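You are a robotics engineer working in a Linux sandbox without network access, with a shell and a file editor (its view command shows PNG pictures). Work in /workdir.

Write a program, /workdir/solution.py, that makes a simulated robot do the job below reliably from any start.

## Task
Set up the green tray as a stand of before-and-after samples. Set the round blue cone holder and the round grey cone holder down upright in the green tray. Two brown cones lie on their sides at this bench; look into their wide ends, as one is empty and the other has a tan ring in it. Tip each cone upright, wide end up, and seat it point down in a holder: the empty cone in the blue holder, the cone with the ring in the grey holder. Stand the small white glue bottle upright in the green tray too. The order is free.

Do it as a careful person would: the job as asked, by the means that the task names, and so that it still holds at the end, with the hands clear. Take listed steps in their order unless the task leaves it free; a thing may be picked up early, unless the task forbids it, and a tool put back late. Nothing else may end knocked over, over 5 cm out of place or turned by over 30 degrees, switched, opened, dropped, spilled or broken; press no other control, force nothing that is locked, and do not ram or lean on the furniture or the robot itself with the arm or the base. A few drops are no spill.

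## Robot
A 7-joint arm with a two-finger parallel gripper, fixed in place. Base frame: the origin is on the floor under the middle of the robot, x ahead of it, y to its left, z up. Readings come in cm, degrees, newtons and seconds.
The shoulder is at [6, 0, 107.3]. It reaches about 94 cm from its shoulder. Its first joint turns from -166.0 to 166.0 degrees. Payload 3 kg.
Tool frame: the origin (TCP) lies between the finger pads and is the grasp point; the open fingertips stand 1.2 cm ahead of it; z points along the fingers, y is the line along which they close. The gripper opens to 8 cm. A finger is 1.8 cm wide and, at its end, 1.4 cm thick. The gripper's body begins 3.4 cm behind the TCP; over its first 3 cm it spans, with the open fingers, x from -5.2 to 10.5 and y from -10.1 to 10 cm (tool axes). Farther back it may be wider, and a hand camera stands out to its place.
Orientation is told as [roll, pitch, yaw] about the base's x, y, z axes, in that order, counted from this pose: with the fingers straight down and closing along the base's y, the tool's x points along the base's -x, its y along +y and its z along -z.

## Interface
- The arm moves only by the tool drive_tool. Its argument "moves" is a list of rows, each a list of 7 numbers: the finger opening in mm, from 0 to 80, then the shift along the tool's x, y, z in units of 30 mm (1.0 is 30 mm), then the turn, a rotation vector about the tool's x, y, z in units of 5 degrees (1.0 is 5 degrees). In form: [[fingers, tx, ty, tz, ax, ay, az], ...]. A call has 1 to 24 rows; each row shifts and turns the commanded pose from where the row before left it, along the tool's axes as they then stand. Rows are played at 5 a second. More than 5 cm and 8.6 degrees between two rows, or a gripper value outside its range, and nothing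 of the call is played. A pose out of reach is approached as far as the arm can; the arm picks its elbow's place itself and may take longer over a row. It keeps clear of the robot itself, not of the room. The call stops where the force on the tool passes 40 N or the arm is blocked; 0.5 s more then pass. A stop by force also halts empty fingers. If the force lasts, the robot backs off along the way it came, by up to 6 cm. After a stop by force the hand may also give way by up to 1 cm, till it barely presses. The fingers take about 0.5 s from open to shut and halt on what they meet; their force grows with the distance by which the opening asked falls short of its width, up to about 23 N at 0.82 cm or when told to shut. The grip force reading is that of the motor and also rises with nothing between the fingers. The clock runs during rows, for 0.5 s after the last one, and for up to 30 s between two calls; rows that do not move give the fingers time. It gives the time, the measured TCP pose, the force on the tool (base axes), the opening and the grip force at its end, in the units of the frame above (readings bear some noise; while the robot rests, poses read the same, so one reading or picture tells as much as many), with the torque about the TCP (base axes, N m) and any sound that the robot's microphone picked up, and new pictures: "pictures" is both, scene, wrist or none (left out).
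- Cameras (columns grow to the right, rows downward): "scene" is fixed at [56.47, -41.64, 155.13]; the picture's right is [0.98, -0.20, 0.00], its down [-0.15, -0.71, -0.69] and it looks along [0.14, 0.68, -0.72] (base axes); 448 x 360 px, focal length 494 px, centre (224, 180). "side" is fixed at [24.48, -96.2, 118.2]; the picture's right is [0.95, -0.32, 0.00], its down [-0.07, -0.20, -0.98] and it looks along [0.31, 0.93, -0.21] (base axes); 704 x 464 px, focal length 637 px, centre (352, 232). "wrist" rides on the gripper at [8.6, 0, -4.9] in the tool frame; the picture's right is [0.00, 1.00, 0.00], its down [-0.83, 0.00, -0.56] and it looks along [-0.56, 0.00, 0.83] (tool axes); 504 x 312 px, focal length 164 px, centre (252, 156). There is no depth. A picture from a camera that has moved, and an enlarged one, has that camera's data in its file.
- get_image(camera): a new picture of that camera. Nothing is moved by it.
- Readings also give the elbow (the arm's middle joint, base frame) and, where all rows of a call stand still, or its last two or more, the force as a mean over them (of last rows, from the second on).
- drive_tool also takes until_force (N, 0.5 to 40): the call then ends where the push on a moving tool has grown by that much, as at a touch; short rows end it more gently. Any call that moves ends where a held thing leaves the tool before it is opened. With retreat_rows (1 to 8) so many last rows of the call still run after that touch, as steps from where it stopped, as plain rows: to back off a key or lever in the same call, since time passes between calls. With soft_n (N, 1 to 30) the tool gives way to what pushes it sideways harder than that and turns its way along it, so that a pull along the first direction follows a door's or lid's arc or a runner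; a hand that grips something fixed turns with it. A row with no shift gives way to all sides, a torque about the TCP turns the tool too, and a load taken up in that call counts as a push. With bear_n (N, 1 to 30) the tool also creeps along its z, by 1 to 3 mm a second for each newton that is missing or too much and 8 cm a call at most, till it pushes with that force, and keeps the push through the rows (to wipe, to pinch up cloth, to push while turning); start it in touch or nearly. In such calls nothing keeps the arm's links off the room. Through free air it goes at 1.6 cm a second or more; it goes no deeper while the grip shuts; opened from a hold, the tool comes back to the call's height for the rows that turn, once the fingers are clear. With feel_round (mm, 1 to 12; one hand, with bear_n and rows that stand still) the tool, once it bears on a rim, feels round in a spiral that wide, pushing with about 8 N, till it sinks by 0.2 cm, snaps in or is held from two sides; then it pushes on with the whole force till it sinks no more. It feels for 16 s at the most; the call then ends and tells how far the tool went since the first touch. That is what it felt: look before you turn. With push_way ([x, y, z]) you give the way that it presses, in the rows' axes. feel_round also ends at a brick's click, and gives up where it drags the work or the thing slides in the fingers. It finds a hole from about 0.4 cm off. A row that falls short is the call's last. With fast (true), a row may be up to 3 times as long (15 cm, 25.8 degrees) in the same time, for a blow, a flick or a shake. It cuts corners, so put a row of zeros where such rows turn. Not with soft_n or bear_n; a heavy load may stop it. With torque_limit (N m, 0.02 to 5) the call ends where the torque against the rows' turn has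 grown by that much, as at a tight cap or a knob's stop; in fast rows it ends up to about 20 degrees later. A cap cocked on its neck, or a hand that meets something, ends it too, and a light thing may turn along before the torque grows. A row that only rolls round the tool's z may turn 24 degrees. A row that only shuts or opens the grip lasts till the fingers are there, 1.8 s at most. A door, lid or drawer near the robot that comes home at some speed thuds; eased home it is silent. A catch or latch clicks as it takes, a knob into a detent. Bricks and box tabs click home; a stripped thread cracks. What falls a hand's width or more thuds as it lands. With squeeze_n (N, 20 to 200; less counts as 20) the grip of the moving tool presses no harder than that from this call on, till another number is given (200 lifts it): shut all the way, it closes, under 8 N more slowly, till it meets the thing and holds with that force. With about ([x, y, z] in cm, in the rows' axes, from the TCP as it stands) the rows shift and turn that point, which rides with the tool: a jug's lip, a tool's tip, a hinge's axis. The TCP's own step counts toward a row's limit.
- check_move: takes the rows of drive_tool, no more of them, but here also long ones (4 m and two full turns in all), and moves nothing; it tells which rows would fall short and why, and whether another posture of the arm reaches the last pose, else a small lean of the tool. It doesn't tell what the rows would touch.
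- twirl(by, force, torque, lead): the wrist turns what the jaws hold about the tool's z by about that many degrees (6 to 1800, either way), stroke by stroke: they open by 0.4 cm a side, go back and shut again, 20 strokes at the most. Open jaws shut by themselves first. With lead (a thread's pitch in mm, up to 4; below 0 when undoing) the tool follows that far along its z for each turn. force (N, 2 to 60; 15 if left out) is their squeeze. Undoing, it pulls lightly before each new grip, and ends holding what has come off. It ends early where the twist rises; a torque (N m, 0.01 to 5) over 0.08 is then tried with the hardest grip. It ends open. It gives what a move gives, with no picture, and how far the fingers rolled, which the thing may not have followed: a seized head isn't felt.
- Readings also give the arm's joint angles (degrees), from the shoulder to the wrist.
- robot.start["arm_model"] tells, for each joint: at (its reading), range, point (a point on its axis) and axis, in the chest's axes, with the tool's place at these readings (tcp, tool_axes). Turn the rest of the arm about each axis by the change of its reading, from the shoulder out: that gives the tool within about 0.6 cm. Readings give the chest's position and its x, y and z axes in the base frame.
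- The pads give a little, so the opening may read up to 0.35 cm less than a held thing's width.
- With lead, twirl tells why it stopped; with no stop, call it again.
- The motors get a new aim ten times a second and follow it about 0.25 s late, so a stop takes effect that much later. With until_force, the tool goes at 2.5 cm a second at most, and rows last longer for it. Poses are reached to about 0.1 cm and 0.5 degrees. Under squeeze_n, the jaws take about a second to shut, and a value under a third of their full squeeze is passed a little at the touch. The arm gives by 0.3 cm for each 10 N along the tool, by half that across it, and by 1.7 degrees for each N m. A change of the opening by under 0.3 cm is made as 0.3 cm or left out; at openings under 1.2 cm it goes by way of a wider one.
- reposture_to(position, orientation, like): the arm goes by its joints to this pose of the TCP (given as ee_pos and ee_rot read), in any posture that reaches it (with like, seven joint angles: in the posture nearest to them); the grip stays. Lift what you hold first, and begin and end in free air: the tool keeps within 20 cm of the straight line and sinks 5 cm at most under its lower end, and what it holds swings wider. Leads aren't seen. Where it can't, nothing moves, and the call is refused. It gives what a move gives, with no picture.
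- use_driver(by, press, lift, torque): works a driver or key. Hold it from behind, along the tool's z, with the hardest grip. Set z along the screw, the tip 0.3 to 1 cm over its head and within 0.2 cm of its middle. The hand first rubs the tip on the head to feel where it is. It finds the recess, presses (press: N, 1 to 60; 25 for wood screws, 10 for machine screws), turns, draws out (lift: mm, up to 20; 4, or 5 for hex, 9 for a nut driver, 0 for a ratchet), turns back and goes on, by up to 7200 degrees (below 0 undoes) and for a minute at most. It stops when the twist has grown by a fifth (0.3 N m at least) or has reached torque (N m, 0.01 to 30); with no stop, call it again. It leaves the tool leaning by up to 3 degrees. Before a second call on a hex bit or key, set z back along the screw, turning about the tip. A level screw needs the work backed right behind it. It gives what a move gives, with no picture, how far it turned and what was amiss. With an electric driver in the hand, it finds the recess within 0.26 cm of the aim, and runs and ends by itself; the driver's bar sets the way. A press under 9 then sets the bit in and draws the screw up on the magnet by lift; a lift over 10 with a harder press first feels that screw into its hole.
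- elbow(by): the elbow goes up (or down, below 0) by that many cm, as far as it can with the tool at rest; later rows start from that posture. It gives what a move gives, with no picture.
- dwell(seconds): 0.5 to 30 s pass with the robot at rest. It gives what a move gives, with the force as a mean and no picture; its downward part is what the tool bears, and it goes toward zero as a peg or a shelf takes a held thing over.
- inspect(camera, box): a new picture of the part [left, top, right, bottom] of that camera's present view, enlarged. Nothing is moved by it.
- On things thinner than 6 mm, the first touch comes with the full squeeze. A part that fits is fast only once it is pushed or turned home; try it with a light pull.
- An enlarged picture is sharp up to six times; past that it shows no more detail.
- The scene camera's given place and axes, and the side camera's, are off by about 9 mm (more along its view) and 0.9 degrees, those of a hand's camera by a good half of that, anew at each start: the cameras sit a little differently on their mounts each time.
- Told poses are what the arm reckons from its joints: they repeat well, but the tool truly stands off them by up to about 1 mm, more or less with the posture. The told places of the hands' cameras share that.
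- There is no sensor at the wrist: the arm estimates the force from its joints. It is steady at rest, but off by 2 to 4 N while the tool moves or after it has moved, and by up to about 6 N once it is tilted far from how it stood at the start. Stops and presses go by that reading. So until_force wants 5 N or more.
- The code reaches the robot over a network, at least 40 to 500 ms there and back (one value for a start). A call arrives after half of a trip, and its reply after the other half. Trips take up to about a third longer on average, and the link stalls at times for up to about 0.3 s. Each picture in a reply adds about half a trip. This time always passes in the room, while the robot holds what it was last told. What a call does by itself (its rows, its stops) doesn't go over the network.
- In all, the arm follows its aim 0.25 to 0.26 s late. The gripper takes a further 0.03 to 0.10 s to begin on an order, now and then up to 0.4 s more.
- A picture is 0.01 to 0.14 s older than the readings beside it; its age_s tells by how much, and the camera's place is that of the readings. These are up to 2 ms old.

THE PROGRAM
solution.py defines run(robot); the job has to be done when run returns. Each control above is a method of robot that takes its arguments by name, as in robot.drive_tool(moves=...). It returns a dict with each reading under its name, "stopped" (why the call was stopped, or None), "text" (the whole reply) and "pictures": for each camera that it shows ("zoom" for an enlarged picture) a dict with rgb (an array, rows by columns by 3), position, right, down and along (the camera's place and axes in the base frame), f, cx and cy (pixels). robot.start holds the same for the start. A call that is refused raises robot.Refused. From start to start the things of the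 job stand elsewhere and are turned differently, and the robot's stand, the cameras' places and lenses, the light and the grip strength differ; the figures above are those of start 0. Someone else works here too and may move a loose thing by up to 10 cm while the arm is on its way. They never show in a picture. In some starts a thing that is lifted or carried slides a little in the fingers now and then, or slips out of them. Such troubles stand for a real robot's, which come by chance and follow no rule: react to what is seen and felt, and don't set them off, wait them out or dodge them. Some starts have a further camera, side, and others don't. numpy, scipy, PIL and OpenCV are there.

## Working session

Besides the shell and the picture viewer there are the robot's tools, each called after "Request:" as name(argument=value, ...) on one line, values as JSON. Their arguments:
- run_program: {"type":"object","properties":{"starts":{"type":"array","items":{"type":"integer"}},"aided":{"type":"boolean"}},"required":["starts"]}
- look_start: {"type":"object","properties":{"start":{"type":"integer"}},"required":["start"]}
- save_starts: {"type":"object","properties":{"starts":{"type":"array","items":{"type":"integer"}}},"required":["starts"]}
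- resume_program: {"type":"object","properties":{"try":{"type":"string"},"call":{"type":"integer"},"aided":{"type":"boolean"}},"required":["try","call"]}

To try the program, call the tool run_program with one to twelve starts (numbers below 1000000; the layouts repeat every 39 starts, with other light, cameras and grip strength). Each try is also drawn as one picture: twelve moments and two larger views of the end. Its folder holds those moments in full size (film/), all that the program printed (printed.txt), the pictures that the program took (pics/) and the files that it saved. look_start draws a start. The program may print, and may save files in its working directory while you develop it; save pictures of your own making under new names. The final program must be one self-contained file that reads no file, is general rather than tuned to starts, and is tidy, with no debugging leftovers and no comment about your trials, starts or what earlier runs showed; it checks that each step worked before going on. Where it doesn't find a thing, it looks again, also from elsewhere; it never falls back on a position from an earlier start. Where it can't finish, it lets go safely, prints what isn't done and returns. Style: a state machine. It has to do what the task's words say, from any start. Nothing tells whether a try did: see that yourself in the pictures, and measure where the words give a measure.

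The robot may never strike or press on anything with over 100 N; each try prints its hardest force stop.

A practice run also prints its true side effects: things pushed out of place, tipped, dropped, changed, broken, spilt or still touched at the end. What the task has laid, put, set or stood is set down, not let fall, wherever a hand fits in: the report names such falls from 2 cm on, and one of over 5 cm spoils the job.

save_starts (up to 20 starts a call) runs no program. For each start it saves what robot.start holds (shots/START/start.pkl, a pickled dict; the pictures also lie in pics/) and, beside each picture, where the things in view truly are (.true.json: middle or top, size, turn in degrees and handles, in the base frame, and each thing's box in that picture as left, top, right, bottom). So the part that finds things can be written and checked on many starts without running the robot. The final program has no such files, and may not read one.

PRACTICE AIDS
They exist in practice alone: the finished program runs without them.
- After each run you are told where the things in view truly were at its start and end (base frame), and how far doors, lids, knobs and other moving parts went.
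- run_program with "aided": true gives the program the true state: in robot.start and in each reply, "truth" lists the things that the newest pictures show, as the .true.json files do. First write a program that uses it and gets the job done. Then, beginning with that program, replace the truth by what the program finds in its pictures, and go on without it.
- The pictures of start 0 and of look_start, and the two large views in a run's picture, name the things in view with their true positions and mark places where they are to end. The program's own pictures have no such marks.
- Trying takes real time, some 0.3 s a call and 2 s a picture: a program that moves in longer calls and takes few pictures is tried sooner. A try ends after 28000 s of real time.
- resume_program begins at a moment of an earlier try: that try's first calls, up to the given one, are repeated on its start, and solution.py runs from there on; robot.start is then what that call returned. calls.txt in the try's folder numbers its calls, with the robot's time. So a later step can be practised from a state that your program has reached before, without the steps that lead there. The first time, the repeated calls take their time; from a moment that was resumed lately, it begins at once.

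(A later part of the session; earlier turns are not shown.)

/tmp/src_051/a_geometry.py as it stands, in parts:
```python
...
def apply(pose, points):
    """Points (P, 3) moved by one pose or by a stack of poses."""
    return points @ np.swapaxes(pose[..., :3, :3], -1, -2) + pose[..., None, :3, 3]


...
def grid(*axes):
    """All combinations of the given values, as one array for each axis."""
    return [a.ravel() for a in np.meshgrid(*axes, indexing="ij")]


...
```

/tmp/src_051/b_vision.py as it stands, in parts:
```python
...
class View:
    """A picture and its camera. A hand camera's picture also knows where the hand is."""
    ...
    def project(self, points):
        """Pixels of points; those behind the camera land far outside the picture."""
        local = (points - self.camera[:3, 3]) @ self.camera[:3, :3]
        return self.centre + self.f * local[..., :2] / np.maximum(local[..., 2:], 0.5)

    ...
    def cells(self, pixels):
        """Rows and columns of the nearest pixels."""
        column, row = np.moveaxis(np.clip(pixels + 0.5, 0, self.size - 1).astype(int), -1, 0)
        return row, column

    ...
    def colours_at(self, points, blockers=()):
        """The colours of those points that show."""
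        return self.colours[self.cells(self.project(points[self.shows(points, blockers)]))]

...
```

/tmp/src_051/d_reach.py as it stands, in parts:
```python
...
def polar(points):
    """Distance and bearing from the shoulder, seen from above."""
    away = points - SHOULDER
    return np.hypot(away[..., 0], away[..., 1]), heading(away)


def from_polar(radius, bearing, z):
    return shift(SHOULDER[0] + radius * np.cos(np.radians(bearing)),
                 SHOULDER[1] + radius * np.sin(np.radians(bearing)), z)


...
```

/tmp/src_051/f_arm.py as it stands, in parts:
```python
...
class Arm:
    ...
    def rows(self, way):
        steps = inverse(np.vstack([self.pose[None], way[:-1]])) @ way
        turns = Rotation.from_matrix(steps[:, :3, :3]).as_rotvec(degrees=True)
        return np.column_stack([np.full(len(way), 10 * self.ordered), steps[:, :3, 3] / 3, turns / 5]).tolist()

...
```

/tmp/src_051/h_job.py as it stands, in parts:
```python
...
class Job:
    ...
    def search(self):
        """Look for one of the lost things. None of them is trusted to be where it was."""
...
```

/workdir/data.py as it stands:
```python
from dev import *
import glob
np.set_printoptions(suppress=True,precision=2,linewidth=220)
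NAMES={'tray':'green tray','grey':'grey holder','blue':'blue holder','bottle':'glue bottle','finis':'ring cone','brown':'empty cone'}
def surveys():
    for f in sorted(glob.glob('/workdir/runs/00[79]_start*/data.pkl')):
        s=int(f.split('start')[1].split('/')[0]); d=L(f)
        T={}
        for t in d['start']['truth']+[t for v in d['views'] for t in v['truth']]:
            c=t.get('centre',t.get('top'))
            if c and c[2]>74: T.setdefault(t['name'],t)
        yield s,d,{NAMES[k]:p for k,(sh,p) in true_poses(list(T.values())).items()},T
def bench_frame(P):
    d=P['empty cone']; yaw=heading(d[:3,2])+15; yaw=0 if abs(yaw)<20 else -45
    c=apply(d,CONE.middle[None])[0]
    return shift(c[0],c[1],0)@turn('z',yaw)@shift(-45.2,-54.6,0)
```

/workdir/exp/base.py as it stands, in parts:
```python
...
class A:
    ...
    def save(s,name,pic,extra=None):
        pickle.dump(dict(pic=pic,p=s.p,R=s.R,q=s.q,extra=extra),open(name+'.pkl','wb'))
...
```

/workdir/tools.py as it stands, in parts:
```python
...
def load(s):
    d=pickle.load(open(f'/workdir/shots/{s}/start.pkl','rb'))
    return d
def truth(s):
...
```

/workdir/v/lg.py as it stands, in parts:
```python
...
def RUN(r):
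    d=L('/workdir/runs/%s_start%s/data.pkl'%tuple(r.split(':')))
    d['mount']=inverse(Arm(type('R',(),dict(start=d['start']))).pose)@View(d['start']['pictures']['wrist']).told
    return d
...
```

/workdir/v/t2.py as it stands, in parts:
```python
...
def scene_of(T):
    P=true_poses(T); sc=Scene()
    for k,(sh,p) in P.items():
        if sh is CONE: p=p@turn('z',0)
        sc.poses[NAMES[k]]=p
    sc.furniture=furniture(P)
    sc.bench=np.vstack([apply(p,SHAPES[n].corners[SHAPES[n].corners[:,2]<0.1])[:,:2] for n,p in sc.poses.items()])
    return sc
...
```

Request:
run_program(starts=[396,397,398,399,400,401,402,403,404,405,406,407])

```text
start 396: the program ran to its end; ended at 314 s after 154 calls; force stops 0; side effects: none; picture: runs/053_start396/film.png
truly, at the start (base frame, cm): cone holder middle [55.6, 71.5, 77.6], turned 10.0 degrees; green packing tray top [17.9, 69.0, 75.4], turned 84.0 degrees; cone holder middle [43.3, 69.0, 77.6], turned 160.0 degrees; brown cone middle [45.2, 54.6, 76.8], turned 75.0 degrees; blue cone holder top [55.6, 71.5, 75.5], turned 10.0 degrees; finished cone middle [24.6, 62.9, 77.2], turned -101.0 degrees; grey cone holder top [43.3, 69.0, 75.5], turned 160.0 degrees; glue bottle middle [63.8, 51.1, 80.4], turned 0.0 degrees; green packing tray middle [17.9, 69.0, 77.5], turned 84.0 degrees
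truly, at the end (base frame, cm): cone holder middle [26.0, 68.2, 78.0], turned 145.0 degrees; green packing tray top [17.9, 69.0, 75.4], turned 84.0 degrees; cone holder middle [9.9, 69.7, 78.0], turned -153.0 degrees; brown cone middle [26.0, 68.2, 80.8], turned 145.0 degrees; blue cone holder top [26.0, 68.2, 75.9], turned 145.0 degrees; finished cone middle [9.9, 69.7, 80.8], turned -153.0 degrees; grey cone holder top [9.9, 69.7, 75.9], turned -153.0 degrees; glue bottle middle [17.9, 69.0, 80.8], turned 175.0 degrees; green packing tray middle [17.9, 69.0, 77.5], turned 84.0 degrees; orange box middle [10.0, 105.7, 117.0], turned 6.0 degrees; blue label box middle [19.5, 106.5, 115.9], turned 6.0 degrees; black backpack middle [-14.2, 74.6, 82.5], turned 0.0 degrees; tied cable coil middle [4.0, 91.5, 75.8], turned -60.0 degrees; marker pen middle [-2.5, 104.2, 115.4], turned -4.0 degrees; marker pen middle [32.5, 103.8, 115.4], turned 3.0 degrees; marker pen middle [32.8, 106.8, 115.4], turned 6.0 degrees
The blue holder slipped out of the fingers.
The stand of samples is set up.

start 397: the program ran to its end; ended at 283 s after 134 calls; force stops 0; side effects: none; picture: runs/053_start397/film.png
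truly, at the start (base frame, cm): cone holder middle [36.7, 79.4, 77.6], turned -148.0 degrees; green packing tray top [13.0, 66.0, 75.4], turned 0.0 degrees; cone holder middle [33.0, 56.0, 77.6], turned 0.0 degrees; brown cone middle [45.2, 54.6, 76.8], turned 75.0 degrees; blue cone holder top [36.7, 79.4, 75.5], turned -148.0 degrees; finished cone middle [7.6, 58.7, 77.2], turned 175.0 degrees; grey cone holder top [33.0, 56.0, 75.5], turned 0.0 degrees; glue bottle middle [65.3, 65.3, 80.4], turned 57.0 degrees; green packing tray middle [13.0, 66.0, 77.5], turned 0.0 degrees; backpack strap middle [-11.2, 48.6, 67.6]; black backpack middle [-14.2, 74.6, 82.5], turned 0.0 degrees; backpack strap middle [-19.7, 48.5, 64.6]
truly, at the end (base frame, cm): cone holder middle [13.1, 57.7, 78.0], turned 85.0 degrees; green packing tray top [13.0, 66.0, 75.4], turned 0.0 degrees; cone holder middle [13.0, 74.2, 78.0], turned 85.0 degrees; brown cone middle [13.1, 57.7, 80.8], turned 145.0 degrees; blue cone holder top [13.1, 57.7, 75.9], turned 85.0 degrees; finished cone middle [13.0, 74.2, 80.8], turned 145.0 degrees; grey cone holder top [13.0, 74.2, 75.9], turned 85.0 degrees; glue bottle middle [18.4, 66.6, 80.8], turned 134.0 degrees; green packing tray middle [13.0, 66.0, 77.5], turned 0.0 degrees; black backpack middle [-14.2, 74.6, 82.5], turned 0.0 degrees; tied cable coil middle [4.0, 91.5, 75.8], turned -60.0 degrees; orange box middle [10.0, 105.7, 117.0], turned 6.0 degrees; marker pen middle [-2.5, 104.2, 115.4], turned -4.0 degrees; blue label box middle [19.5, 106.5, 115.9], turned 6.0 degrees; marker pen middle [32.5, 103.8, 115.4], turned 3.0 degrees
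truly, parts that move: drill feed lever turns from 0 (shut) to 75 (open) degrees: -0 at the start, -0 to -0 on the way, -0 at the end
The stand of samples is set up.

start 398: the program ran to its end; ended at 41 s after 21 calls; force stops 0; side effects: none; picture: runs/053_start398/film.png
truly, at the start (base frame, cm): cone holder middle [96.2, 13.6, 77.6], turned -27.0 degrees; green packing tray top [55.9, 37.5, 75.4], turned -45.0 degrees; cone holder middle [62.9, 16.3, 77.6], turned -45.0 degrees; brown cone middle [70.6, 6.6, 76.8], turned 30.0 degrees; blue cone holder top [96.2, 13.6, 75.5], turned -27.0 degrees; finished cone middle [46.9, 36.1, 77.2], turned 130.0 degrees; grey cone holder top [62.9, 16.3, 75.5], turned -45.0 degrees; glue bottle middle [87.0, -0.8, 80.4], turned 148.0 degrees; black backpack middle [42.7, 62.8, 82.5], turned -45.0 degrees; green packing tray middle [55.9, 37.5, 77.5], turned -45.0 degrees; backpack strap middle [26.4, 42.3, 67.6]; drill feed lever middle [23.6, 73.5, 111.5], turned to -0.0 degrees (shut 0.0, open 75.0); drill quill middle [14.8, 74.2, 102.0], slid to -0.0 (shut 0.0, open 4.6); backpack strap middle [20.3, 48.2, 64.6]; drill chuck middle [14.8, 74.2, 95.0], turned to 0.0 degrees (shut 0.0, open 360.0); tied cable coil middle [67.5, 61.9, 75.8], turned -105.0 degrees
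truly, at the end (base frame, cm): cone holder middle [96.2, 13.6, 77.6], turned -27.0 degrees; green packing tray top [55.9, 37.5, 75.4], turned -45.0 degrees; cone holder middle [62.9, 16.3, 77.6], turned -45.0 degrees; brown cone middle [70.6, 6.6, 76.8], turned 30.0 degrees; blue cone holder top [96.2, 13.6, 75.5], turned -27.0 degrees; finished cone middle [46.9, 36.1, 77.2], turned 130.0 degrees; grey cone holder top [62.9, 16.3, 75.5], turned -45.0 degrees; glue bottle middle [87.0, -0.8, 80.4], turned 148.0 degrees
truly, parts that move: drill feed lever turns from 0 (shut) to 75 (open) degrees: -0 at the start, -0 to -0 on the way, -0 at the end; drill quill slides from 0 (shut) to 46 (open) mm: -0 at the start, -0 to -0 on the way, -0 at the end; drill chuck turns from 0 (shut) to 360 (open) degrees: 0 at the start, 0 to 0 on the way, 0 at the end
Not in place: grey holder, ring cone, blue holder, empty cone, glue bottle

start 399: the program ran to its end; ended at 294 s after 145 calls; force stops 0; side effects: none; picture: runs/053_start399/film.png
truly, at the start (base frame, cm): cone holder middle [95.3, 12.7, 77.6], turned 19.0 degrees; green packing tray top [54.1, 32.7, 75.4], turned -129.0 degrees; cone holder middle [75.2, 19.9, 77.6], turned 151.0 degrees; brown cone middle [70.6, 6.6, 76.8], turned 30.0 degrees; blue cone holder top [95.3, 12.7, 75.5], turned 19.0 degrees; finished cone middle [51.8, 41.5, 77.2], turned 46.0 degrees; grey cone holder top [75.2, 19.9, 75.5], turned 151.0 degrees; glue bottle middle [77.1, -0.9, 80.4], turned -59.0 degrees; green packing tray middle [54.1, 32.7, 77.5], turned -129.0 degrees; black backpack middle [42.7, 62.8, 82.5], turned -45.0 degrees; backpack strap middle [26.4, 42.3, 67.6]
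truly, at the end (base frame, cm): cone holder middle [60.4, 27.6, 78.0], turned 146.0 degrees; green packing tray top [54.1, 32.7, 75.4], turned -129.0 degrees; cone holder middle [43.9, 34.2, 78.0], turned 148.0 degrees; brown cone middle [60.4, 27.6, 80.8], turned -154.0 degrees; blue cone holder top [60.4, 27.6, 75.9], turned 146.0 degrees; finished cone middle [43.9, 34.2, 80.8], turned -152.0 degrees; grey cone holder top [43.9, 34.2, 75.9], turned 148.0 degrees; glue bottle middle [54.1, 32.7, 80.8], turned 61.0 degrees; green packing tray middle [54.1, 32.7, 77.5], turned -129.0 degrees; black backpack middle [42.7, 62.8, 82.5], turned -45.0 degrees; tied cable coil middle [67.5, 61.9, 75.8], turned -105.0 degrees
The stand of samples is set up.

start 400: the program ran to its end; ended at 486 s after 283 calls; force stops 0; side effects: none; picture: runs/053_start400/film.png
truly, at the start (base frame, cm): cone holder middle [42.8, 72.2, 77.6], turned 80.0 degrees; green packing tray top [11.9, 72.4, 75.4], turned 180.0 degrees; cone holder middle [33.0, 61.0, 77.6], turned 0.0 degrees; brown cone middle [45.2, 59.6, 76.8], turned 75.0 degrees; blue cone holder top [42.8, 72.2, 75.5], turned 80.0 degrees; finished cone middle [17.4, 79.7, 77.2], turned -5.0 degrees; grey cone holder top [33.0, 61.0, 75.5], turned 0.0 degrees; glue bottle middle [56.0, 72.5, 80.4], turned -173.0 degrees; black backpack middle [-14.2, 79.6, 82.5], turned 0.0 degrees; drill feed lever middle [-35.3, 73.7, 111.5], turned to -0.0 degrees (shut 0.0, open 75.0); backpack strap middle [-11.2, 53.6, 67.6]; backpack strap middle [-19.7, 53.5, 64.6]; drill cable middle [-17.8, 60.1, 58.5]; green packing tray middle [11.9, 72.4, 77.5], turned 180.0 degrees
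truly, at the end (base frame, cm): cone holder middle [11.4, 64.7, 78.0], turned 147.0 degrees; green packing tray top [11.9, 72.4, 75.4], turned 180.0 degrees; cone holder middle [6.3, 82.0, 78.0], turned -29.0 degrees; brown cone middle [11.4, 64.7, 80.8], turned 147.0 degrees; blue cone holder top [11.4, 64.7, 75.9], turned 147.0 degrees; finished cone middle [6.3, 82.0, 80.8], turned -149.0 degrees; grey cone holder top [6.3, 82.0, 75.9], turned -29.0 degrees; glue bottle middle [11.6, 73.3, 80.8], turned -85.0 degrees; green packing tray middle [11.9, 72.4, 77.5], turned 180.0 degrees; black backpack middle [-14.2, 79.6, 82.5], turned 0.0 degrees; marker pen middle [-2.5, 109.2, 115.4], turned -4.0 degrees; tied cable coil middle [4.0, 96.5, 75.8], turned -60.0 degrees; orange box middle [10.0, 110.7, 117.0], turned 6.0 degrees; blue label box middle [19.5, 111.5, 115.9], turned 6.0 degrees; drill feed lever middle [-35.3, 73.7, 111.5], turned to -0.0 degrees (shut 0.0, open 75.0); marker pen middle [32.5, 108.8, 115.4], turned 3.0 degrees
truly, parts that move: drill feed lever turns from 0 (shut) to 75 (open) degrees: -0 at the start, -0 to -0 on the way, -0 at the end
The stand of samples is set up.

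start 401: the program ran to its end; ended at 251 s after 138 calls; force stops 0; side effects: none; picture: runs/053_start401/film.png
truly, at the start (base frame, cm): cone holder middle [33.1, 72.8, 77.6], turned 132.0 degrees; green packing tray top [13.0, 66.0, 75.4], turned 0.0 degrees; cone holder middle [32.1, 59.8, 77.6], turned -1.0 degrees; brown cone middle [45.2, 54.6, 76.8], turned 75.0 degrees; blue cone holder top [33.1, 72.8, 75.5], turned 132.0 degrees; finished cone middle [7.6, 58.7, 77.2], turned 175.0 degrees; grey cone holder top [32.1, 59.8, 75.5], turned -1.0 degrees; glue bottle middle [56.3, 74.7, 80.4], turned -147.0 degrees
truly, at the end (base frame, cm): cone holder middle [12.8, 57.5, 78.0], turned 84.0 degrees; green packing tray top [13.0, 66.0, 75.4], turned 0.0 degrees; cone holder middle [12.7, 74.0, 78.0], turned 39.0 degrees; brown cone middle [12.8, 57.5, 80.8], turned 144.0 degrees; blue cone holder top [12.8, 57.5, 75.9], turned 84.0 degrees; finished cone middle [12.7, 74.0, 80.8], turned 159.0 degrees; grey cone holder top [12.7, 74.0, 75.9], turned 39.0 degrees; glue bottle middle [12.6, 65.7, 80.8], turned -98.0 degrees; green packing tray middle [13.0, 66.0, 77.5], turned 0.0 degrees; black backpack middle [-14.2, 74.6, 82.5], turned 0.0 degrees; tied cable coil middle [4.0, 91.5, 75.8], turned -60.0 degrees; marker pen middle [-2.5, 104.2, 115.4], turned -4.0 degrees; orange box middle [10.0, 105.7, 117.0], turned 6.0 degrees; blue label box middle [19.5, 106.5, 115.9], turned 6.0 degrees; drill feed lever middle [-35.3, 68.7, 111.5], turned to -0.0 degrees (shut 0.0, open 75.0)
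truly, parts that move: drill feed lever turns from 0 (shut) to 75 (open) degrees: -0 at the start, -0 to -0 on the way, -0 at the end
The stand of samples is set up.

start 402: the program ran to its end; ended at 240 s after 130 calls; force stops 0; side effects: none; picture: runs/053_start402/film.png
truly, at the start (base frame, cm): cone holder middle [53.6, 69.7, 77.6], turned -74.0 degrees; green packing tray top [13.0, 66.0, 75.4], turned 0.0 degrees; cone holder middle [33.0, 56.0, 77.6], turned 0.0 degrees; brown cone middle [45.2, 54.6, 76.8], turned 75.0 degrees; blue cone holder top [53.6, 69.7, 75.5], turned -74.0 degrees; finished cone middle [7.6, 58.7, 77.2], turned 175.0 degrees; grey cone holder top [33.0, 56.0, 75.5], turned 0.0 degrees; glue bottle middle [58.2, 52.8, 80.4], turned 15.0 degrees
truly, at the end (base frame, cm): cone holder middle [18.5, 57.8, 78.0], turned -162.0 degrees; green packing tray top [13.0, 66.0, 75.4], turned 0.0 degrees; cone holder middle [12.9, 74.0, 78.0], turned 84.0 degrees; brown cone middle [18.5, 57.8, 80.8], turned 138.0 degrees; blue cone holder top [18.5, 57.8, 75.9], turned -162.0 degrees; finished cone middle [12.9, 74.0, 80.8], turned 144.0 degrees; grey cone holder top [12.9, 74.0, 75.9], turned 84.0 degrees; glue bottle middle [7.4, 57.8, 80.8], turned -78.0 degrees; green packing tray middle [13.0, 66.0, 77.5], turned 0.0 degrees; black backpack middle [-14.2, 74.6, 82.5], turned 0.0 degrees; tied cable coil middle [4.0, 91.5, 75.8], turned -60.0 degrees; orange box middle [10.0, 105.7, 117.0], turned 6.0 degrees; marker pen middle [-2.5, 104.2, 115.4], turned -4.0 degrees; blue label box middle [19.5, 106.5, 115.9], turned 6.0 degrees
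truly, parts that move: drill feed lever turns from 0 (shut) to 75 (open) degrees: -0 at the start, -0 to -0 on the way, -0 at the end
The stand of samples is set up.

start 403: the program ran to its end; ended at 238 s after 134 calls; force stops 0; side effects: none; picture: runs/053_start403/film.png
truly, at the start (base frame, cm): cone holder middle [49.7, 76.0, 77.6], turned 81.0 degrees; green packing tray top [13.0, 66.0, 75.4], turned 0.0 degrees; cone holder middle [35.9, 71.1, 77.6], turned 86.0 degrees; brown cone middle [45.2, 54.6, 76.8], turned 75.0 degrees; blue cone holder top [49.7, 76.0, 75.5], turned 81.0 degrees; finished cone middle [7.6, 58.7, 77.2], turned 175.0 degrees; grey cone holder top [35.9, 71.1, 75.5], turned 86.0 degrees; glue bottle middle [57.3, 61.1, 80.4], turned 120.0 degrees; green packing tray middle [13.0, 66.0, 77.5], turned 0.0 degrees
truly, at the end (base frame, cm): cone holder middle [12.8, 58.1, 78.0], turned 84.0 degrees; green packing tray top [13.0, 66.0, 75.4], turned 0.0 degrees; cone holder middle [18.3, 74.0, 78.0], turned 82.0 degrees; brown cone middle [12.8, 58.1, 80.8], turned 144.0 degrees; blue cone holder top [12.8, 58.1, 75.9], turned 84.0 degrees; finished cone middle [18.3, 74.0, 80.8], turned 142.0 degrees; grey cone holder top [18.3, 74.0, 75.9], turned 82.0 degrees; glue bottle middle [12.9, 65.9, 80.8], turned -129.0 degrees; green packing tray middle [13.0, 66.0, 77.5], turned 0.0 degrees; black backpack middle [-14.2, 74.6, 82.5], turned 0.0 degrees; tied cable coil middle [4.0, 91.5, 75.8], turned -60.0 degrees; marker pen middle [-2.5, 104.2, 115.4], turned -4.0 degrees; orange box middle [10.0, 105.7, 117.0], turned 6.0 degrees; blue label box middle [19.5, 106.5, 115.9], turned 6.0 degrees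; marker pen middle [32.5, 103.8, 115.4], turned 3.0 degrees; drill feed lever middle [-35.3, 68.7, 111.5], turned to -0.0 degrees (shut 0.0, open 75.0)
truly, parts that move: drill feed lever turns from 0 (shut) to 75 (open) degrees: -0 at the start, -0 to -0 on the way, -0 at the end
The stand of samples is set up.

start 404: the program ran to its end; ended at 296 s after 170 calls; force stops 0; side effects: none; picture: runs/053_start404/film.png
truly, at the start (base frame, cm): cone holder middle [34.2, 85.3, 77.6], turned 76.0 degrees; green packing tray top [13.8, 62.8, 75.4], turned 0.0 degrees; cone holder middle [47.1, 75.1, 77.6], turned 123.0 degrees; brown cone middle [45.2, 54.6, 76.8], turned 75.0 degrees; blue cone holder top [34.2, 85.3, 75.5], turned 76.0 degrees; finished cone middle [8.4, 55.5, 77.2], turned 175.0 degrees; grey cone holder top [47.1, 75.1, 75.5], turned 123.0 degrees; glue bottle middle [57.2, 52.2, 80.4], turned 48.0 degrees; green packing tray middle [13.8, 62.8, 77.5], turned 0.0 degrees; backpack strap middle [-11.2, 48.6, 67.6]; black backpack middle [-14.2, 74.6, 82.5], turned 0.0 degrees
truly, at the end (base frame, cm): cone holder middle [19.5, 62.7, 78.0], turned 82.0 degrees; green packing tray top [13.8, 62.8, 75.4], turned 0.0 degrees; cone holder middle [8.0, 71.0, 78.0], turned 148.0 degrees; brown cone middle [19.5, 62.7, 80.8], turned 142.0 degrees; blue cone holder top [19.5, 62.7, 75.9], turned 82.0 degrees; finished cone middle [8.0, 71.0, 80.8], turned -152.0 degrees; grey cone holder top [8.0, 71.0, 75.9], turned 148.0 degrees; glue bottle middle [13.8, 54.4, 80.8], turned 10.0 degrees; green packing tray middle [13.8, 62.8, 77.5], turned 0.0 degrees; black backpack middle [-14.2, 74.6, 82.5], turned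 0.0 degrees; tied cable coil middle [4.0, 91.5, 75.8], turned -60.0 degrees; orange box middle [10.0, 105.7, 117.0], turned 6.0 degrees; marker pen middle [-2.5, 104.2, 115.4], turned -4.0 degrees
The grey holder slipped out of the fingers.
The stand of samples is set up.

start 405: the program ran to its end; ended at 267 s after 150 calls; force stops 0; side effects: none; picture: runs/053_start405/film.png
truly, at the start (base frame, cm): cone holder middle [96.1, 12.8, 77.6], turned -104.0 degrees; green packing tray top [55.9, 37.5, 75.4], turned -45.0 degrees; cone holder middle [62.9, 16.3, 77.6], turned -45.0 degrees; brown cone middle [70.6, 6.6, 76.8], turned 30.0 degrees; blue cone holder top [96.1, 12.8, 75.5], turned -104.0 degrees; finished cone middle [46.9, 36.1, 77.2], turned 130.0 degrees; grey cone holder top [62.9, 16.3, 75.5], turned -45.0 degrees; glue bottle middle [84.8, -1.5, 80.4], turned 53.0 degrees; drill switch middle [11.1, 70.5, 106.4], turned to -12.0 degrees (shut -12.0, open 12.0); black backpack middle [42.7, 62.8, 82.5], turned -45.0 degrees; drill quill middle [14.8, 74.2, 102.0], slid to -0.0 (shut 0.0, open 4.6); drill chuck middle [14.8, 74.2, 95.0], turned to 0.0 degrees (shut 0.0, open 360.0); backpack strap middle [26.4, 42.3, 67.6]; backpack strap middle [20.3, 48.2, 64.6]; green packing tray middle [55.9, 37.5, 77.5], turned -45.0 degrees
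truly, at the end (base frame, cm): cone holder middle [61.7, 43.2, 78.0], turned -82.0 degrees; green packing tray top [55.9, 37.5, 75.4], turned -45.0 degrees; cone holder middle [54.2, 27.8, 78.0], turned -92.0 degrees; brown cone middle [61.7, 43.2, 80.8], turned 98.0 degrees; blue cone holder top [61.7, 43.2, 75.9], turned -82.0 degrees; finished cone middle [54.2, 27.8, 80.8], turned -152.0 degrees; grey cone holder top [54.2, 27.8, 75.9], turned -92.0 degrees; glue bottle middle [59.9, 33.5, 80.8], turned 27.0 degrees; green packing tray middle [55.9, 37.5, 77.5], turned -45.0 degrees; black backpack middle [42.7, 62.8, 82.5], turned -45.0 degrees; tied cable coil middle [67.5, 61.9, 75.8], turned -105.0 degrees; orange box middle [81.8, 67.7, 117.0], turned -39.0 degrees; marker pen middle [71.9, 75.4, 115.4], turned -49.0 degrees; blue label box middle [89.1, 61.5, 115.9], turned -39.0 degrees; marker pen middle [96.4, 50.4, 115.4], turned -42.0 degrees
truly, parts that move: drill switch turns from -12 (shut) to 12 (open) degrees: -12 at the start, -12 to -12 on the way, -12 at the end; drill quill slides from 0 (shut) to 46 (open) mm: -0 at the start, -0 to -0 on the way, -0 at the end; drill chuck turns from 0 (shut) to 360 (open) degrees: 0 at the start, 0 to 0 on the way, 0 at the end
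The stand of samples is set up.

start 406: the program ran to its end; ended at 234 s after 134 calls; force stops 0; side effects: none; picture: runs/053_start406/film.png
truly, at the start (base frame, cm): cone holder middle [59.0, 71.0, 77.6], turned 90.0 degrees; green packing tray top [13.0, 66.0, 75.4], turned 0.0 degrees; cone holder middle [36.3, 79.8, 77.6], turned -50.0 degrees; brown cone middle [45.2, 54.6, 76.8], turned 75.0 degrees; blue cone holder top [59.0, 71.0, 75.5], turned 90.0 degrees; finished cone middle [7.6, 58.7, 77.2], turned 175.0 degrees; grey cone holder top [36.3, 79.8, 75.5], turned -50.0 degrees; glue bottle middle [56.9, 61.3, 80.4], turned 177.0 degrees
truly, at the end (base frame, cm): cone holder middle [12.9, 58.0, 78.0], turned 149.0 degrees; green packing tray top [13.0, 66.0, 75.4], turned 0.0 degrees; cone holder middle [7.2, 74.1, 78.0], turned 13.0 degrees; brown cone middle [12.9, 58.0, 80.8], turned 149.0 degrees; blue cone holder top [12.9, 58.0, 75.9], turned 149.0 degrees; finished cone middle [7.2, 74.1, 80.8], turned -167.0 degrees; grey cone holder top [7.2, 74.1, 75.9], turned 13.0 degrees; glue bottle middle [12.9, 66.1, 80.8], turned -94.0 degrees; green packing tray middle [13.0, 66.0, 77.5], turned 0.0 degrees; black backpack middle [-14.2, 74.6, 82.5], turned 0.0 degrees; tied cable coil middle [4.0, 91.5, 75.8], turned -60.0 degrees; marker pen middle [-2.5, 104.2, 115.4], turned -4.0 degrees; orange box middle [10.0, 105.7, 117.0], turned 6.0 degrees; blue label box middle [19.5, 106.5, 115.9], turned 6.0 degrees; marker pen middle [32.5, 103.8, 115.4], turned 3.0 degrees
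The stand of samples is set up.

start 407: the program ran to its end; ended at 266 s after 138 calls; force stops 0; side effects: none; picture: runs/053_start407/film.png
truly, at the start (base frame, cm): cone holder middle [58.9, 62.7, 77.6], turned 19.0 degrees; green packing tray top [13.0, 66.0, 75.4], turned 0.0 degrees; cone holder middle [33.0, 56.0, 77.6], turned 0.0 degrees; brown cone middle [45.2, 54.6, 76.8], turned 75.0 degrees; blue cone holder top [58.9, 62.7, 75.5], turned 19.0 degrees; finished cone middle [7.6, 58.7, 77.2], turned 175.0 degrees; grey cone holder top [33.0, 56.0, 75.5], turned 0.0 degrees; glue bottle middle [51.3, 74.1, 80.4], turned -21.0 degrees; backpack strap middle [-11.2, 48.6, 67.6]; black backpack middle [-14.2, 74.6, 82.5], turned 0.0 degrees; green packing tray middle [13.0, 66.0, 77.5], turned 0.0 degrees; backpack strap middle [-19.7, 48.5, 64.6]; drill switch middle [-42.0, 57.8, 106.4], turned to -12.0 degrees (shut -12.0, open 12.0); drill feed lever middle [-35.3, 68.7, 111.5], turned to -0.0 degrees (shut 0.0, open 75.0); drill quill middle [-42.0, 63.0, 102.0], slid to -0.0 (shut 0.0, open 4.6); drill chuck middle [-42.0, 63.0, 95.0], turned to 0.0 degrees (shut 0.0, open 360.0)
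truly, at the end (base frame, cm): cone holder middle [13.1, 57.8, 78.0], turned 84.0 degrees; green packing tray top [13.0, 66.0, 75.4], turned 0.0 degrees; cone holder middle [13.0, 74.0, 78.0], turned 84.0 degrees; brown cone middle [13.1, 57.8, 80.8], turned 144.0 degrees; blue cone holder top [13.1, 57.8, 75.9], turned 84.0 degrees; finished cone middle [13.0, 74.0, 80.8], turned 144.0 degrees; grey cone holder top [13.0, 74.0, 75.9], turned 84.0 degrees; glue bottle middle [13.1, 66.0, 80.8], turned 37.0 degrees; green packing tray middle [13.0, 66.0, 77.5], turned 0.0 degrees; black backpack middle [-14.2, 74.6, 82.5], turned 0.0 degrees; tied cable coil middle [4.0, 91.5, 75.8], turned -60.0 degrees; orange box middle [10.0, 105.7, 117.0], turned 6.0 degrees; marker pen middle [-2.5, 104.2, 115.4], turned -4.0 degrees; blue label box middle [19.5, 106.5, 115.9], turned 6.0 degrees; marker pen middle [32.5, 103.8, 115.4], turned 3.0 degrees
truly, parts that move: drill switch turns from -12 (shut) to 12 (open) degrees: -12 at the start, -12 to -12 on the way, -12 at the end; drill feed lever turns from 0 (shut) to 75 (open) degrees: -0 at the start, -0 to -0 on the way, -0 at the end; drill quill slides from 0 (shut) to 46 (open) mm: -0 at the start, -0 to -0 on the way, -0 at the end; drill chuck turns from 0 (shut) to 360 (open) degrees: 0 at the start, 0 to 0 on the way, 0 at the end
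The stand of samples is set up.
```

```bash
cd /workdir && cut -c1-160 runs/053_start398/dev.txt; ls runs/053_start398/pics | grep png | tr '\n' ' '; python - <<'E'
import cv2,glob,numpy as np
fs=sorted(glob.glob('/workdir/runs/053_start398/pics/*.png')); ims=[]
for f in fs:
    im=cv2.imread(f); im=cv2.resize(im,(420,260)); cv2.putText(im,f.split('/')[-1],(4,14),0,0.45,(255,255,0)); ims.append(im)
ims+=[0*ims[0]]*(-len(ims)%3); cv2.imwrite('/workdir/v/a.png',np.vstack([np.hstack(ims[i:i+3]) for i in range(0,len(ims),3)]))
E
grep -n -B1 -A12 "^GREEN\|def colour_map\|def likeness\|def mean_likeness" src/b_vision.py | head -90
```

```text
[('RLIMIT_AS', (-1, -1)), ('RLIMIT_CPU', (-1, -1)), ('RLIMIT_DATA', (-1, -1)), ('RLIMIT_RSS', (-1, -1))]
survey   -> LEAVE    t=41 cpu=1.0 pic=6 M132/140 [0. 0. 0. 0. 0. 0.] 0
      
leave    -> None     t=41 cpu=0.0 pic=6 M132/140 
000_scene.png 000_side.png 000_wrist.png 004_wrist.png 008_wrist.png 012_wrist.png 016_wrist.png 024_wrist.png 028_wrist.png 6-# and then the spreads of these.
7:GREEN = ((3.8, -0.5, -0.41, 0.9, 0.19, 0.17),)
8-BLUE = ((3.9, -0.2, 0.27, 0.6, 0.17, 0.14),         # on the bench
9-        (3.5, -0.46, 0.32, 0.55, 0.17, 0.15))       # and in the tray's shade
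10-GREY = ((4.05, 0.0, -0.11, 0.5, 0.12, 0.12), (3.55, -0.14, -0.11, 0.45, 0.14, 0.13))
11-WHITE = ((4.9, 0.08, -0.13, 0.55, 0.14, 0.13), (4.55, -0.06, -0.09, 0.45, 0.13, 0.12))
12-WOOD = ((4.1, 0.42, -0.57, 0.7, 0.12, 0.11),)
13-BLACK = ((2.7, -0.03, -0.05, 0.65, 0.2, 0.22),)
14-BROWN = ((3.5, 0.34, -0.2, 0.6, 0.19, 0.2),         # a cone's outside,
15-         (2.5, 0.45, -0.24, 0.6, 0.27, 0.22),       # its inside
16-         (3.9, 0.25, -0.36, 0.45, 0.12, 0.1))       # and the ring
17-BARE_BENCH = np.array([4.87, 0.145, -0.11])     # in the light that these colours hold for
18-BORDER_COLOURS = {TRAY: GREEN, CONE: BROWN}     # these tell a thing's outline from its inner edges
19-TINT_GAIN = 2.5                                 # edges in tint are far less noisy than in brightness
--
81-    @remembered
82:    def colour_map(self, colour):
83-        """How near each pixel comes to a colour, from 0 to 1."""
84-        offs = [(self.colours - shade[:3]) / shade[3:] for shade in np.float32(colour)]
85-        return np.exp(-np.min([dot(off, off) for off in offs], 0) ** 2 / 16)
86-
87:    def likeness(self, colour, points):
88-        return self.colour_map(colour)[self.cells(self.project(points))]
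89-
90-    @remembered
91-    def edge_map(self, slack):
92-        """How clear an edge lies within some pixels, from 0 to 255, for each of eight directions across it."""
93-        gx = cv2.Sobel(self.contrast, -1, 1, 0, scale=0.125)
94-        gy = cv2.Sobel(self.contrast, -1, 0, 1, scale=0.125)
95-        strength = np.sqrt(dot(gx, gx) + dot(gy, gy)) + 1e-6
96-        clarity = 255 * strength ** 2 / (strength ** 2 + (2.5 * self.grain) ** 2)
97-        maps = []
98-        for angle in np.arange(8) * np.pi / 8:
99-            across = np.linalg.norm(gx * np.cos(angle) + gy * np.sin(angle), axis=-1) / strength
--
103-
104:def mean_likeness(views, colour, points, blockers=None):
105-    """The likeness over the views that show each point, and the number of those views."""
106-    shown = np.array([view.frames(view.project(points)) if blockers is None else view.shows(points, blockers)
107-                      for view in views])
108-    likeness = np.array([view.likeness(colour, points) for view in views])
109-    return (likeness * shown).sum(0) / np.maximum(shown.sum(0), 1), shown.sum(0)
110-
111-
112-# ---------------------------------------------------------------- fitting shapes to pictures
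113-
114-QUARTER_TURN = np.array([[0.0, -1.0], [1.0, 0.0]])
115-
116-
```

View /workdir/v/a.png

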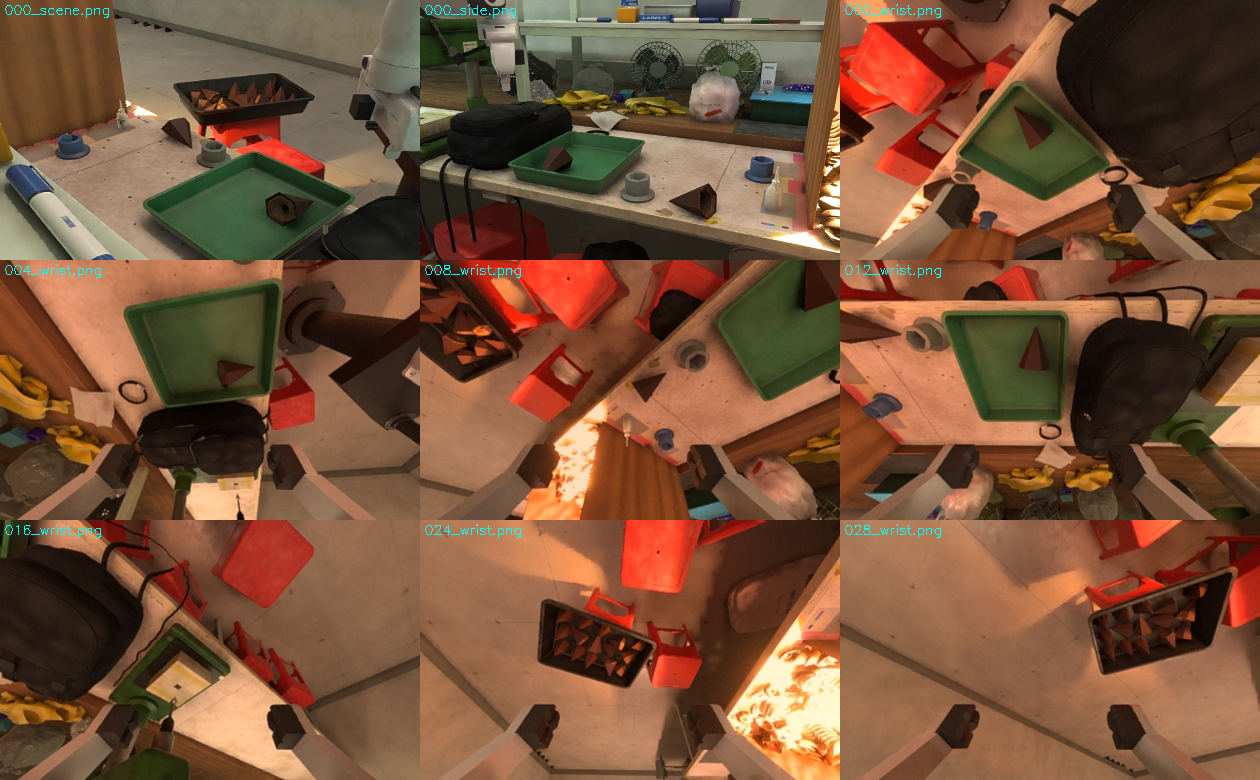

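```bash
cd /workdir && sed -n 1,6p src/b_vision.py; sed -n 20,80p src/b_vision.py; cd v; export OMP_NUM_THREADS=1 OPENBLAS_NUM_THREADS=1; cat > c1.py <<'E'
from lg import *
from t2 import scene_of,truth
import glob,re,pickle
out={}
for f in sorted(glob.glob('/workdir/runs/0*_start*/data.pkl')):
    r=':'.join(re.search(r'(\d+)_start(\d+)',f).groups()); s=int(r.split(':')[1])
    if s in out: continue
    try:
        d=RUN(r); es=[e for e in d['log'][:3] if e['state']=='survey']; assert es
    except Exception as e: continue
    out[s]=dict(mount=d['mount'],pics=[e['pic'] for e in es],start=d['start']['pictures'])
pickle.dump(out,open('/tmp/first_pics.pkl','wb')); print(len(out))
E
python c1.py
```

```text
# ---------------------------------------------------------------- pictures

# A colour has one or more shades: log brightness, log red over green and log blue over green,
# and then the spreads of these.


@cache
def hand_in_view(opening):
    return Shape(HAND_BODY.parts[:1] + fingers(opening))


class View:
    """A picture and its camera. A hand camera's picture also knows where the hand is."""

    def __init__(self, picture, mount=None, opening=FULL_OPENING):
        self.rgb = picture["rgb"]
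        self.size = np.array(self.rgb.shape[1::-1])
        self.f = picture["f"]
        self.centre = np.array([picture["cx"], picture["cy"]]) - 0.5
        self.told = shift(*picture["position"])
        axes = np.column_stack([picture[name] for name in ("right", "down", "along")])
        self.told[:3, :3] = Rotation.from_matrix(axes).as_matrix()
        self.camera = self.told
        self.tool = None if mount is None else self.told @ inverse(mount)
        self.blockers = [] if mount is None else [(hand_in_view(round(opening, 1)), self.tool)]
        smooth = cv2.GaussianBlur(np.sqrt(self.rgb.astype(np.float32) + 8.0), (0, 0), 0.8)
        grey = smooth.mean(-1, keepdims=True)
        self.contrast = grey + TINT_GAIN * (smooth - grey)
        self.grain = 0.03 + np.median(np.linalg.norm(np.diff(self.contrast, axis=1), axis=-1))
        red, green, blue = np.moveaxis(np.log(np.maximum(smooth ** 2 - 6.0, 1.0)), -1, 0)
        self.colours = np.dstack([(red + green + blue) / 3, red - green, blue - green])
        self.memory = {}

    def project(self, points):
        """Pixels of points; those behind the camera land far outside the picture."""
        local = (points - self.camera[:3, 3]) @ self.camera[:3, :3]
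        return self.centre + self.f * local[..., :2] / np.maximum(local[..., 2:], 0.5)

    def scale(self, points):
        """Pixels for each cm at points."""
        return self.f / np.maximum((points - self.camera[:3, 3]) @ self.camera[:3, 2], 0.5)

    def frames(self, pixels):
        return np.all((pixels > 2) & (pixels < self.size - 3), -1)

    def cells(self, pixels):
        """Rows and columns of the nearest pixels."""
        column, row = np.moveaxis(np.clip(pixels + 0.5, 0, self.size - 1).astype(int), -1, 0)
        return row, column

    def shows(self, points, blockers=()):
        """Whether points are in the picture and not behind the hand or the blockers."""
        shown = self.frames(self.project(points))
        for shape, pose in [*self.blockers, *blockers]:
            shown[shown] = ~shape.hides(pose, self.camera[:3, 3], points[shown])
        return shown

    def colours_at(self, points, blockers=()):
        """The colours of those points that show."""
        return self.colours[self.cells(self.project(points[self.shows(points, blockers)]))]

    def take_off(self, cast):
        self.colours = self.colours - np.float32(cast)
        self.memory.clear()

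125
```

```bash
cd /workdir/v; export OMP_NUM_THREADS=1 OPENBLAS_NUM_THREADS=1; cat > c2.py <<'E'
from lg import *
from t2 import scene_of,truth
import pickle
D=pickle.load(open('/tmp/first_pics.pkl','rb')); rows=[]; SC={}
for s,d in sorted(D.items()):
    if s%39 not in SC: SC[s%39]=scene_of(truth(s%39))
    sc=SC[s%39]; T=sc.poses['green tray']; vs=[View(p,d['mount']) for p in d['pics']]; b=polar(T[:3,3])[1]
    pts=from_polar(*grid(np.arange(60.0, 90.0, 2.0), b - np.arange(15.0, 32.0)), BENCH_Z)[:, :3, 3]
    cast=np.median(np.vstack([v.colours_at(pts) for v in vs]),axis=0)-BARE_BENCH
    tp=apply(T,box(np.arange(-10,10.),np.arange(-12,12.),[0.4])); tray=np.median(vs[0].colours_at(tp),axis=0)
    st=np.median(View(d['start']['scene']).colours_at(tp),axis=0)
    def est(v):
        c=v.colours[::4,::4].reshape(-1,3); c=c[c[:,0]>np.median(c[:,0])]; return np.median(c,axis=0)
    fp=apply(vs[0].tool,box([0.9],[-5.6,-5.3,5.3,5.6],np.arange(-2.4,-1.2,0.2))); fing=np.median(vs[0].colours[vs[0].cells(vs[0].project(fp))],axis=0)
    rows.append(np.r_[s,cast,tray,est(vs[0]),fing,st,est(View(d['start']['scene'])),est(View(d['start']['wrist']))])
R=np.array(rows); np.save('/tmp/c2.npy',R)
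def q(n,x): print('%-18s'%n,'mean',x.mean(0),'sd',x.std(0),'min',x.min(0),'max',x.max(0))
q('cast',R[:,1:4]); q('tray raw',R[:,4:7]); q('tray-cast',R[:,4:7]-R[:,1:4]); q('tray-bright',R[:,4:7]-R[:,7:10]); q('bright-cast',R[:,7:10]-R[:,1:4]); q('tray-finger',R[:,4:7]-R[:,10:13]); q('finger-cast',R[:,10:13]-R[:,1:4])
q('scene tray',R[:,13:16]); q('scene tray-bright',R[:,13:16]-R[:,16:19]); q('start bright-cast',R[:,19:22]-R[:,1:4]); q('scene bright',R[:,16:19])
print(R[np.argsort(-R[:,2])[:5],:13])
E
python c2.py
```

```text
cast               mean [ 0.05  0.01 -0.01] sd [0.11 0.05 0.05] min [-0.2  -0.14 -0.23] max [0.33 0.32 0.1 ]
tray raw           mean [ 4.12 -0.37 -0.33] sd [0.15 0.06 0.05] min [ 3.78 -0.54 -0.59] max [ 4.71 -0.03 -0.22]
tray-cast          mean [ 4.07 -0.38 -0.32] sd [0.11 0.04 0.02] min [ 3.75 -0.53 -0.39] max [ 4.51 -0.25 -0.28]
tray-bright        mean [-0.55 -0.44 -0.23] sd [0.1  0.05 0.02] min [-0.74 -0.64 -0.3 ] max [-0.11 -0.31 -0.18]
bright-cast        mean [ 4.62  0.06 -0.09] sd [0.09 0.02 0.01] min [ 4.35  0.02 -0.11] max [ 4.83  0.11 -0.07]
tray-finger        mean [-0.56 -0.4  -0.29] sd [0.17 0.06 0.02] min [-0.9  -0.53 -0.38] max [-0.09 -0.23 -0.24]
finger-cast        mean [ 4.62  0.02 -0.03] sd [0.16 0.04 0.02] min [ 4.2  -0.07 -0.07] max [5.   0.13 0.01]
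scene tray         mean [ 4.23 -0.39 -0.36] sd [0.18 0.12 0.06] min [ 3.77 -0.6  -0.55] max [ 4.7  -0.15 -0.24]
scene tray-bright  mean [-0.49 -0.5  -0.25] sd [0.16 0.12 0.05] min [-0.8  -0.69 -0.32] max [-0.15 -0.31 -0.13]
start bright-cast  mean [ 4.63  0.08 -0.1 ] sd [0.09 0.02 0.01] min [ 4.37  0.02 -0.13] max [ 4.81  0.13 -0.07]
scene bright       mean [ 4.73  0.11 -0.11] sd [0.12 0.04 0.04] min [ 4.5  -0.   -0.23] max [ 5.1   0.2  -0.03]
[[398.     0.01   0.32  -0.23   4.07  -0.03  -0.59   4.68   0.38  -0.32   4.6    0.34  -0.27]
 [404.     0.12   0.15  -0.08   4.1   -0.22  -0.42   4.69   0.23  -0.17   4.63   0.25  -0.12]
 [130.    -0.06   0.11  -0.08   3.85  -0.33  -0.42   4.57   0.2   -0.16   4.42   0.18  -0.12]
 [  9.     0.17   0.09  -0.09   4.33  -0.32  -0.43   4.93   0.16  -0.18   4.8    0.07  -0.12]
 [401.    -0.05   0.07  -0.05   3.88  -0.34  -0.4    4.53   0.14  -0.15   4.67   0.02  -0.05]]
```

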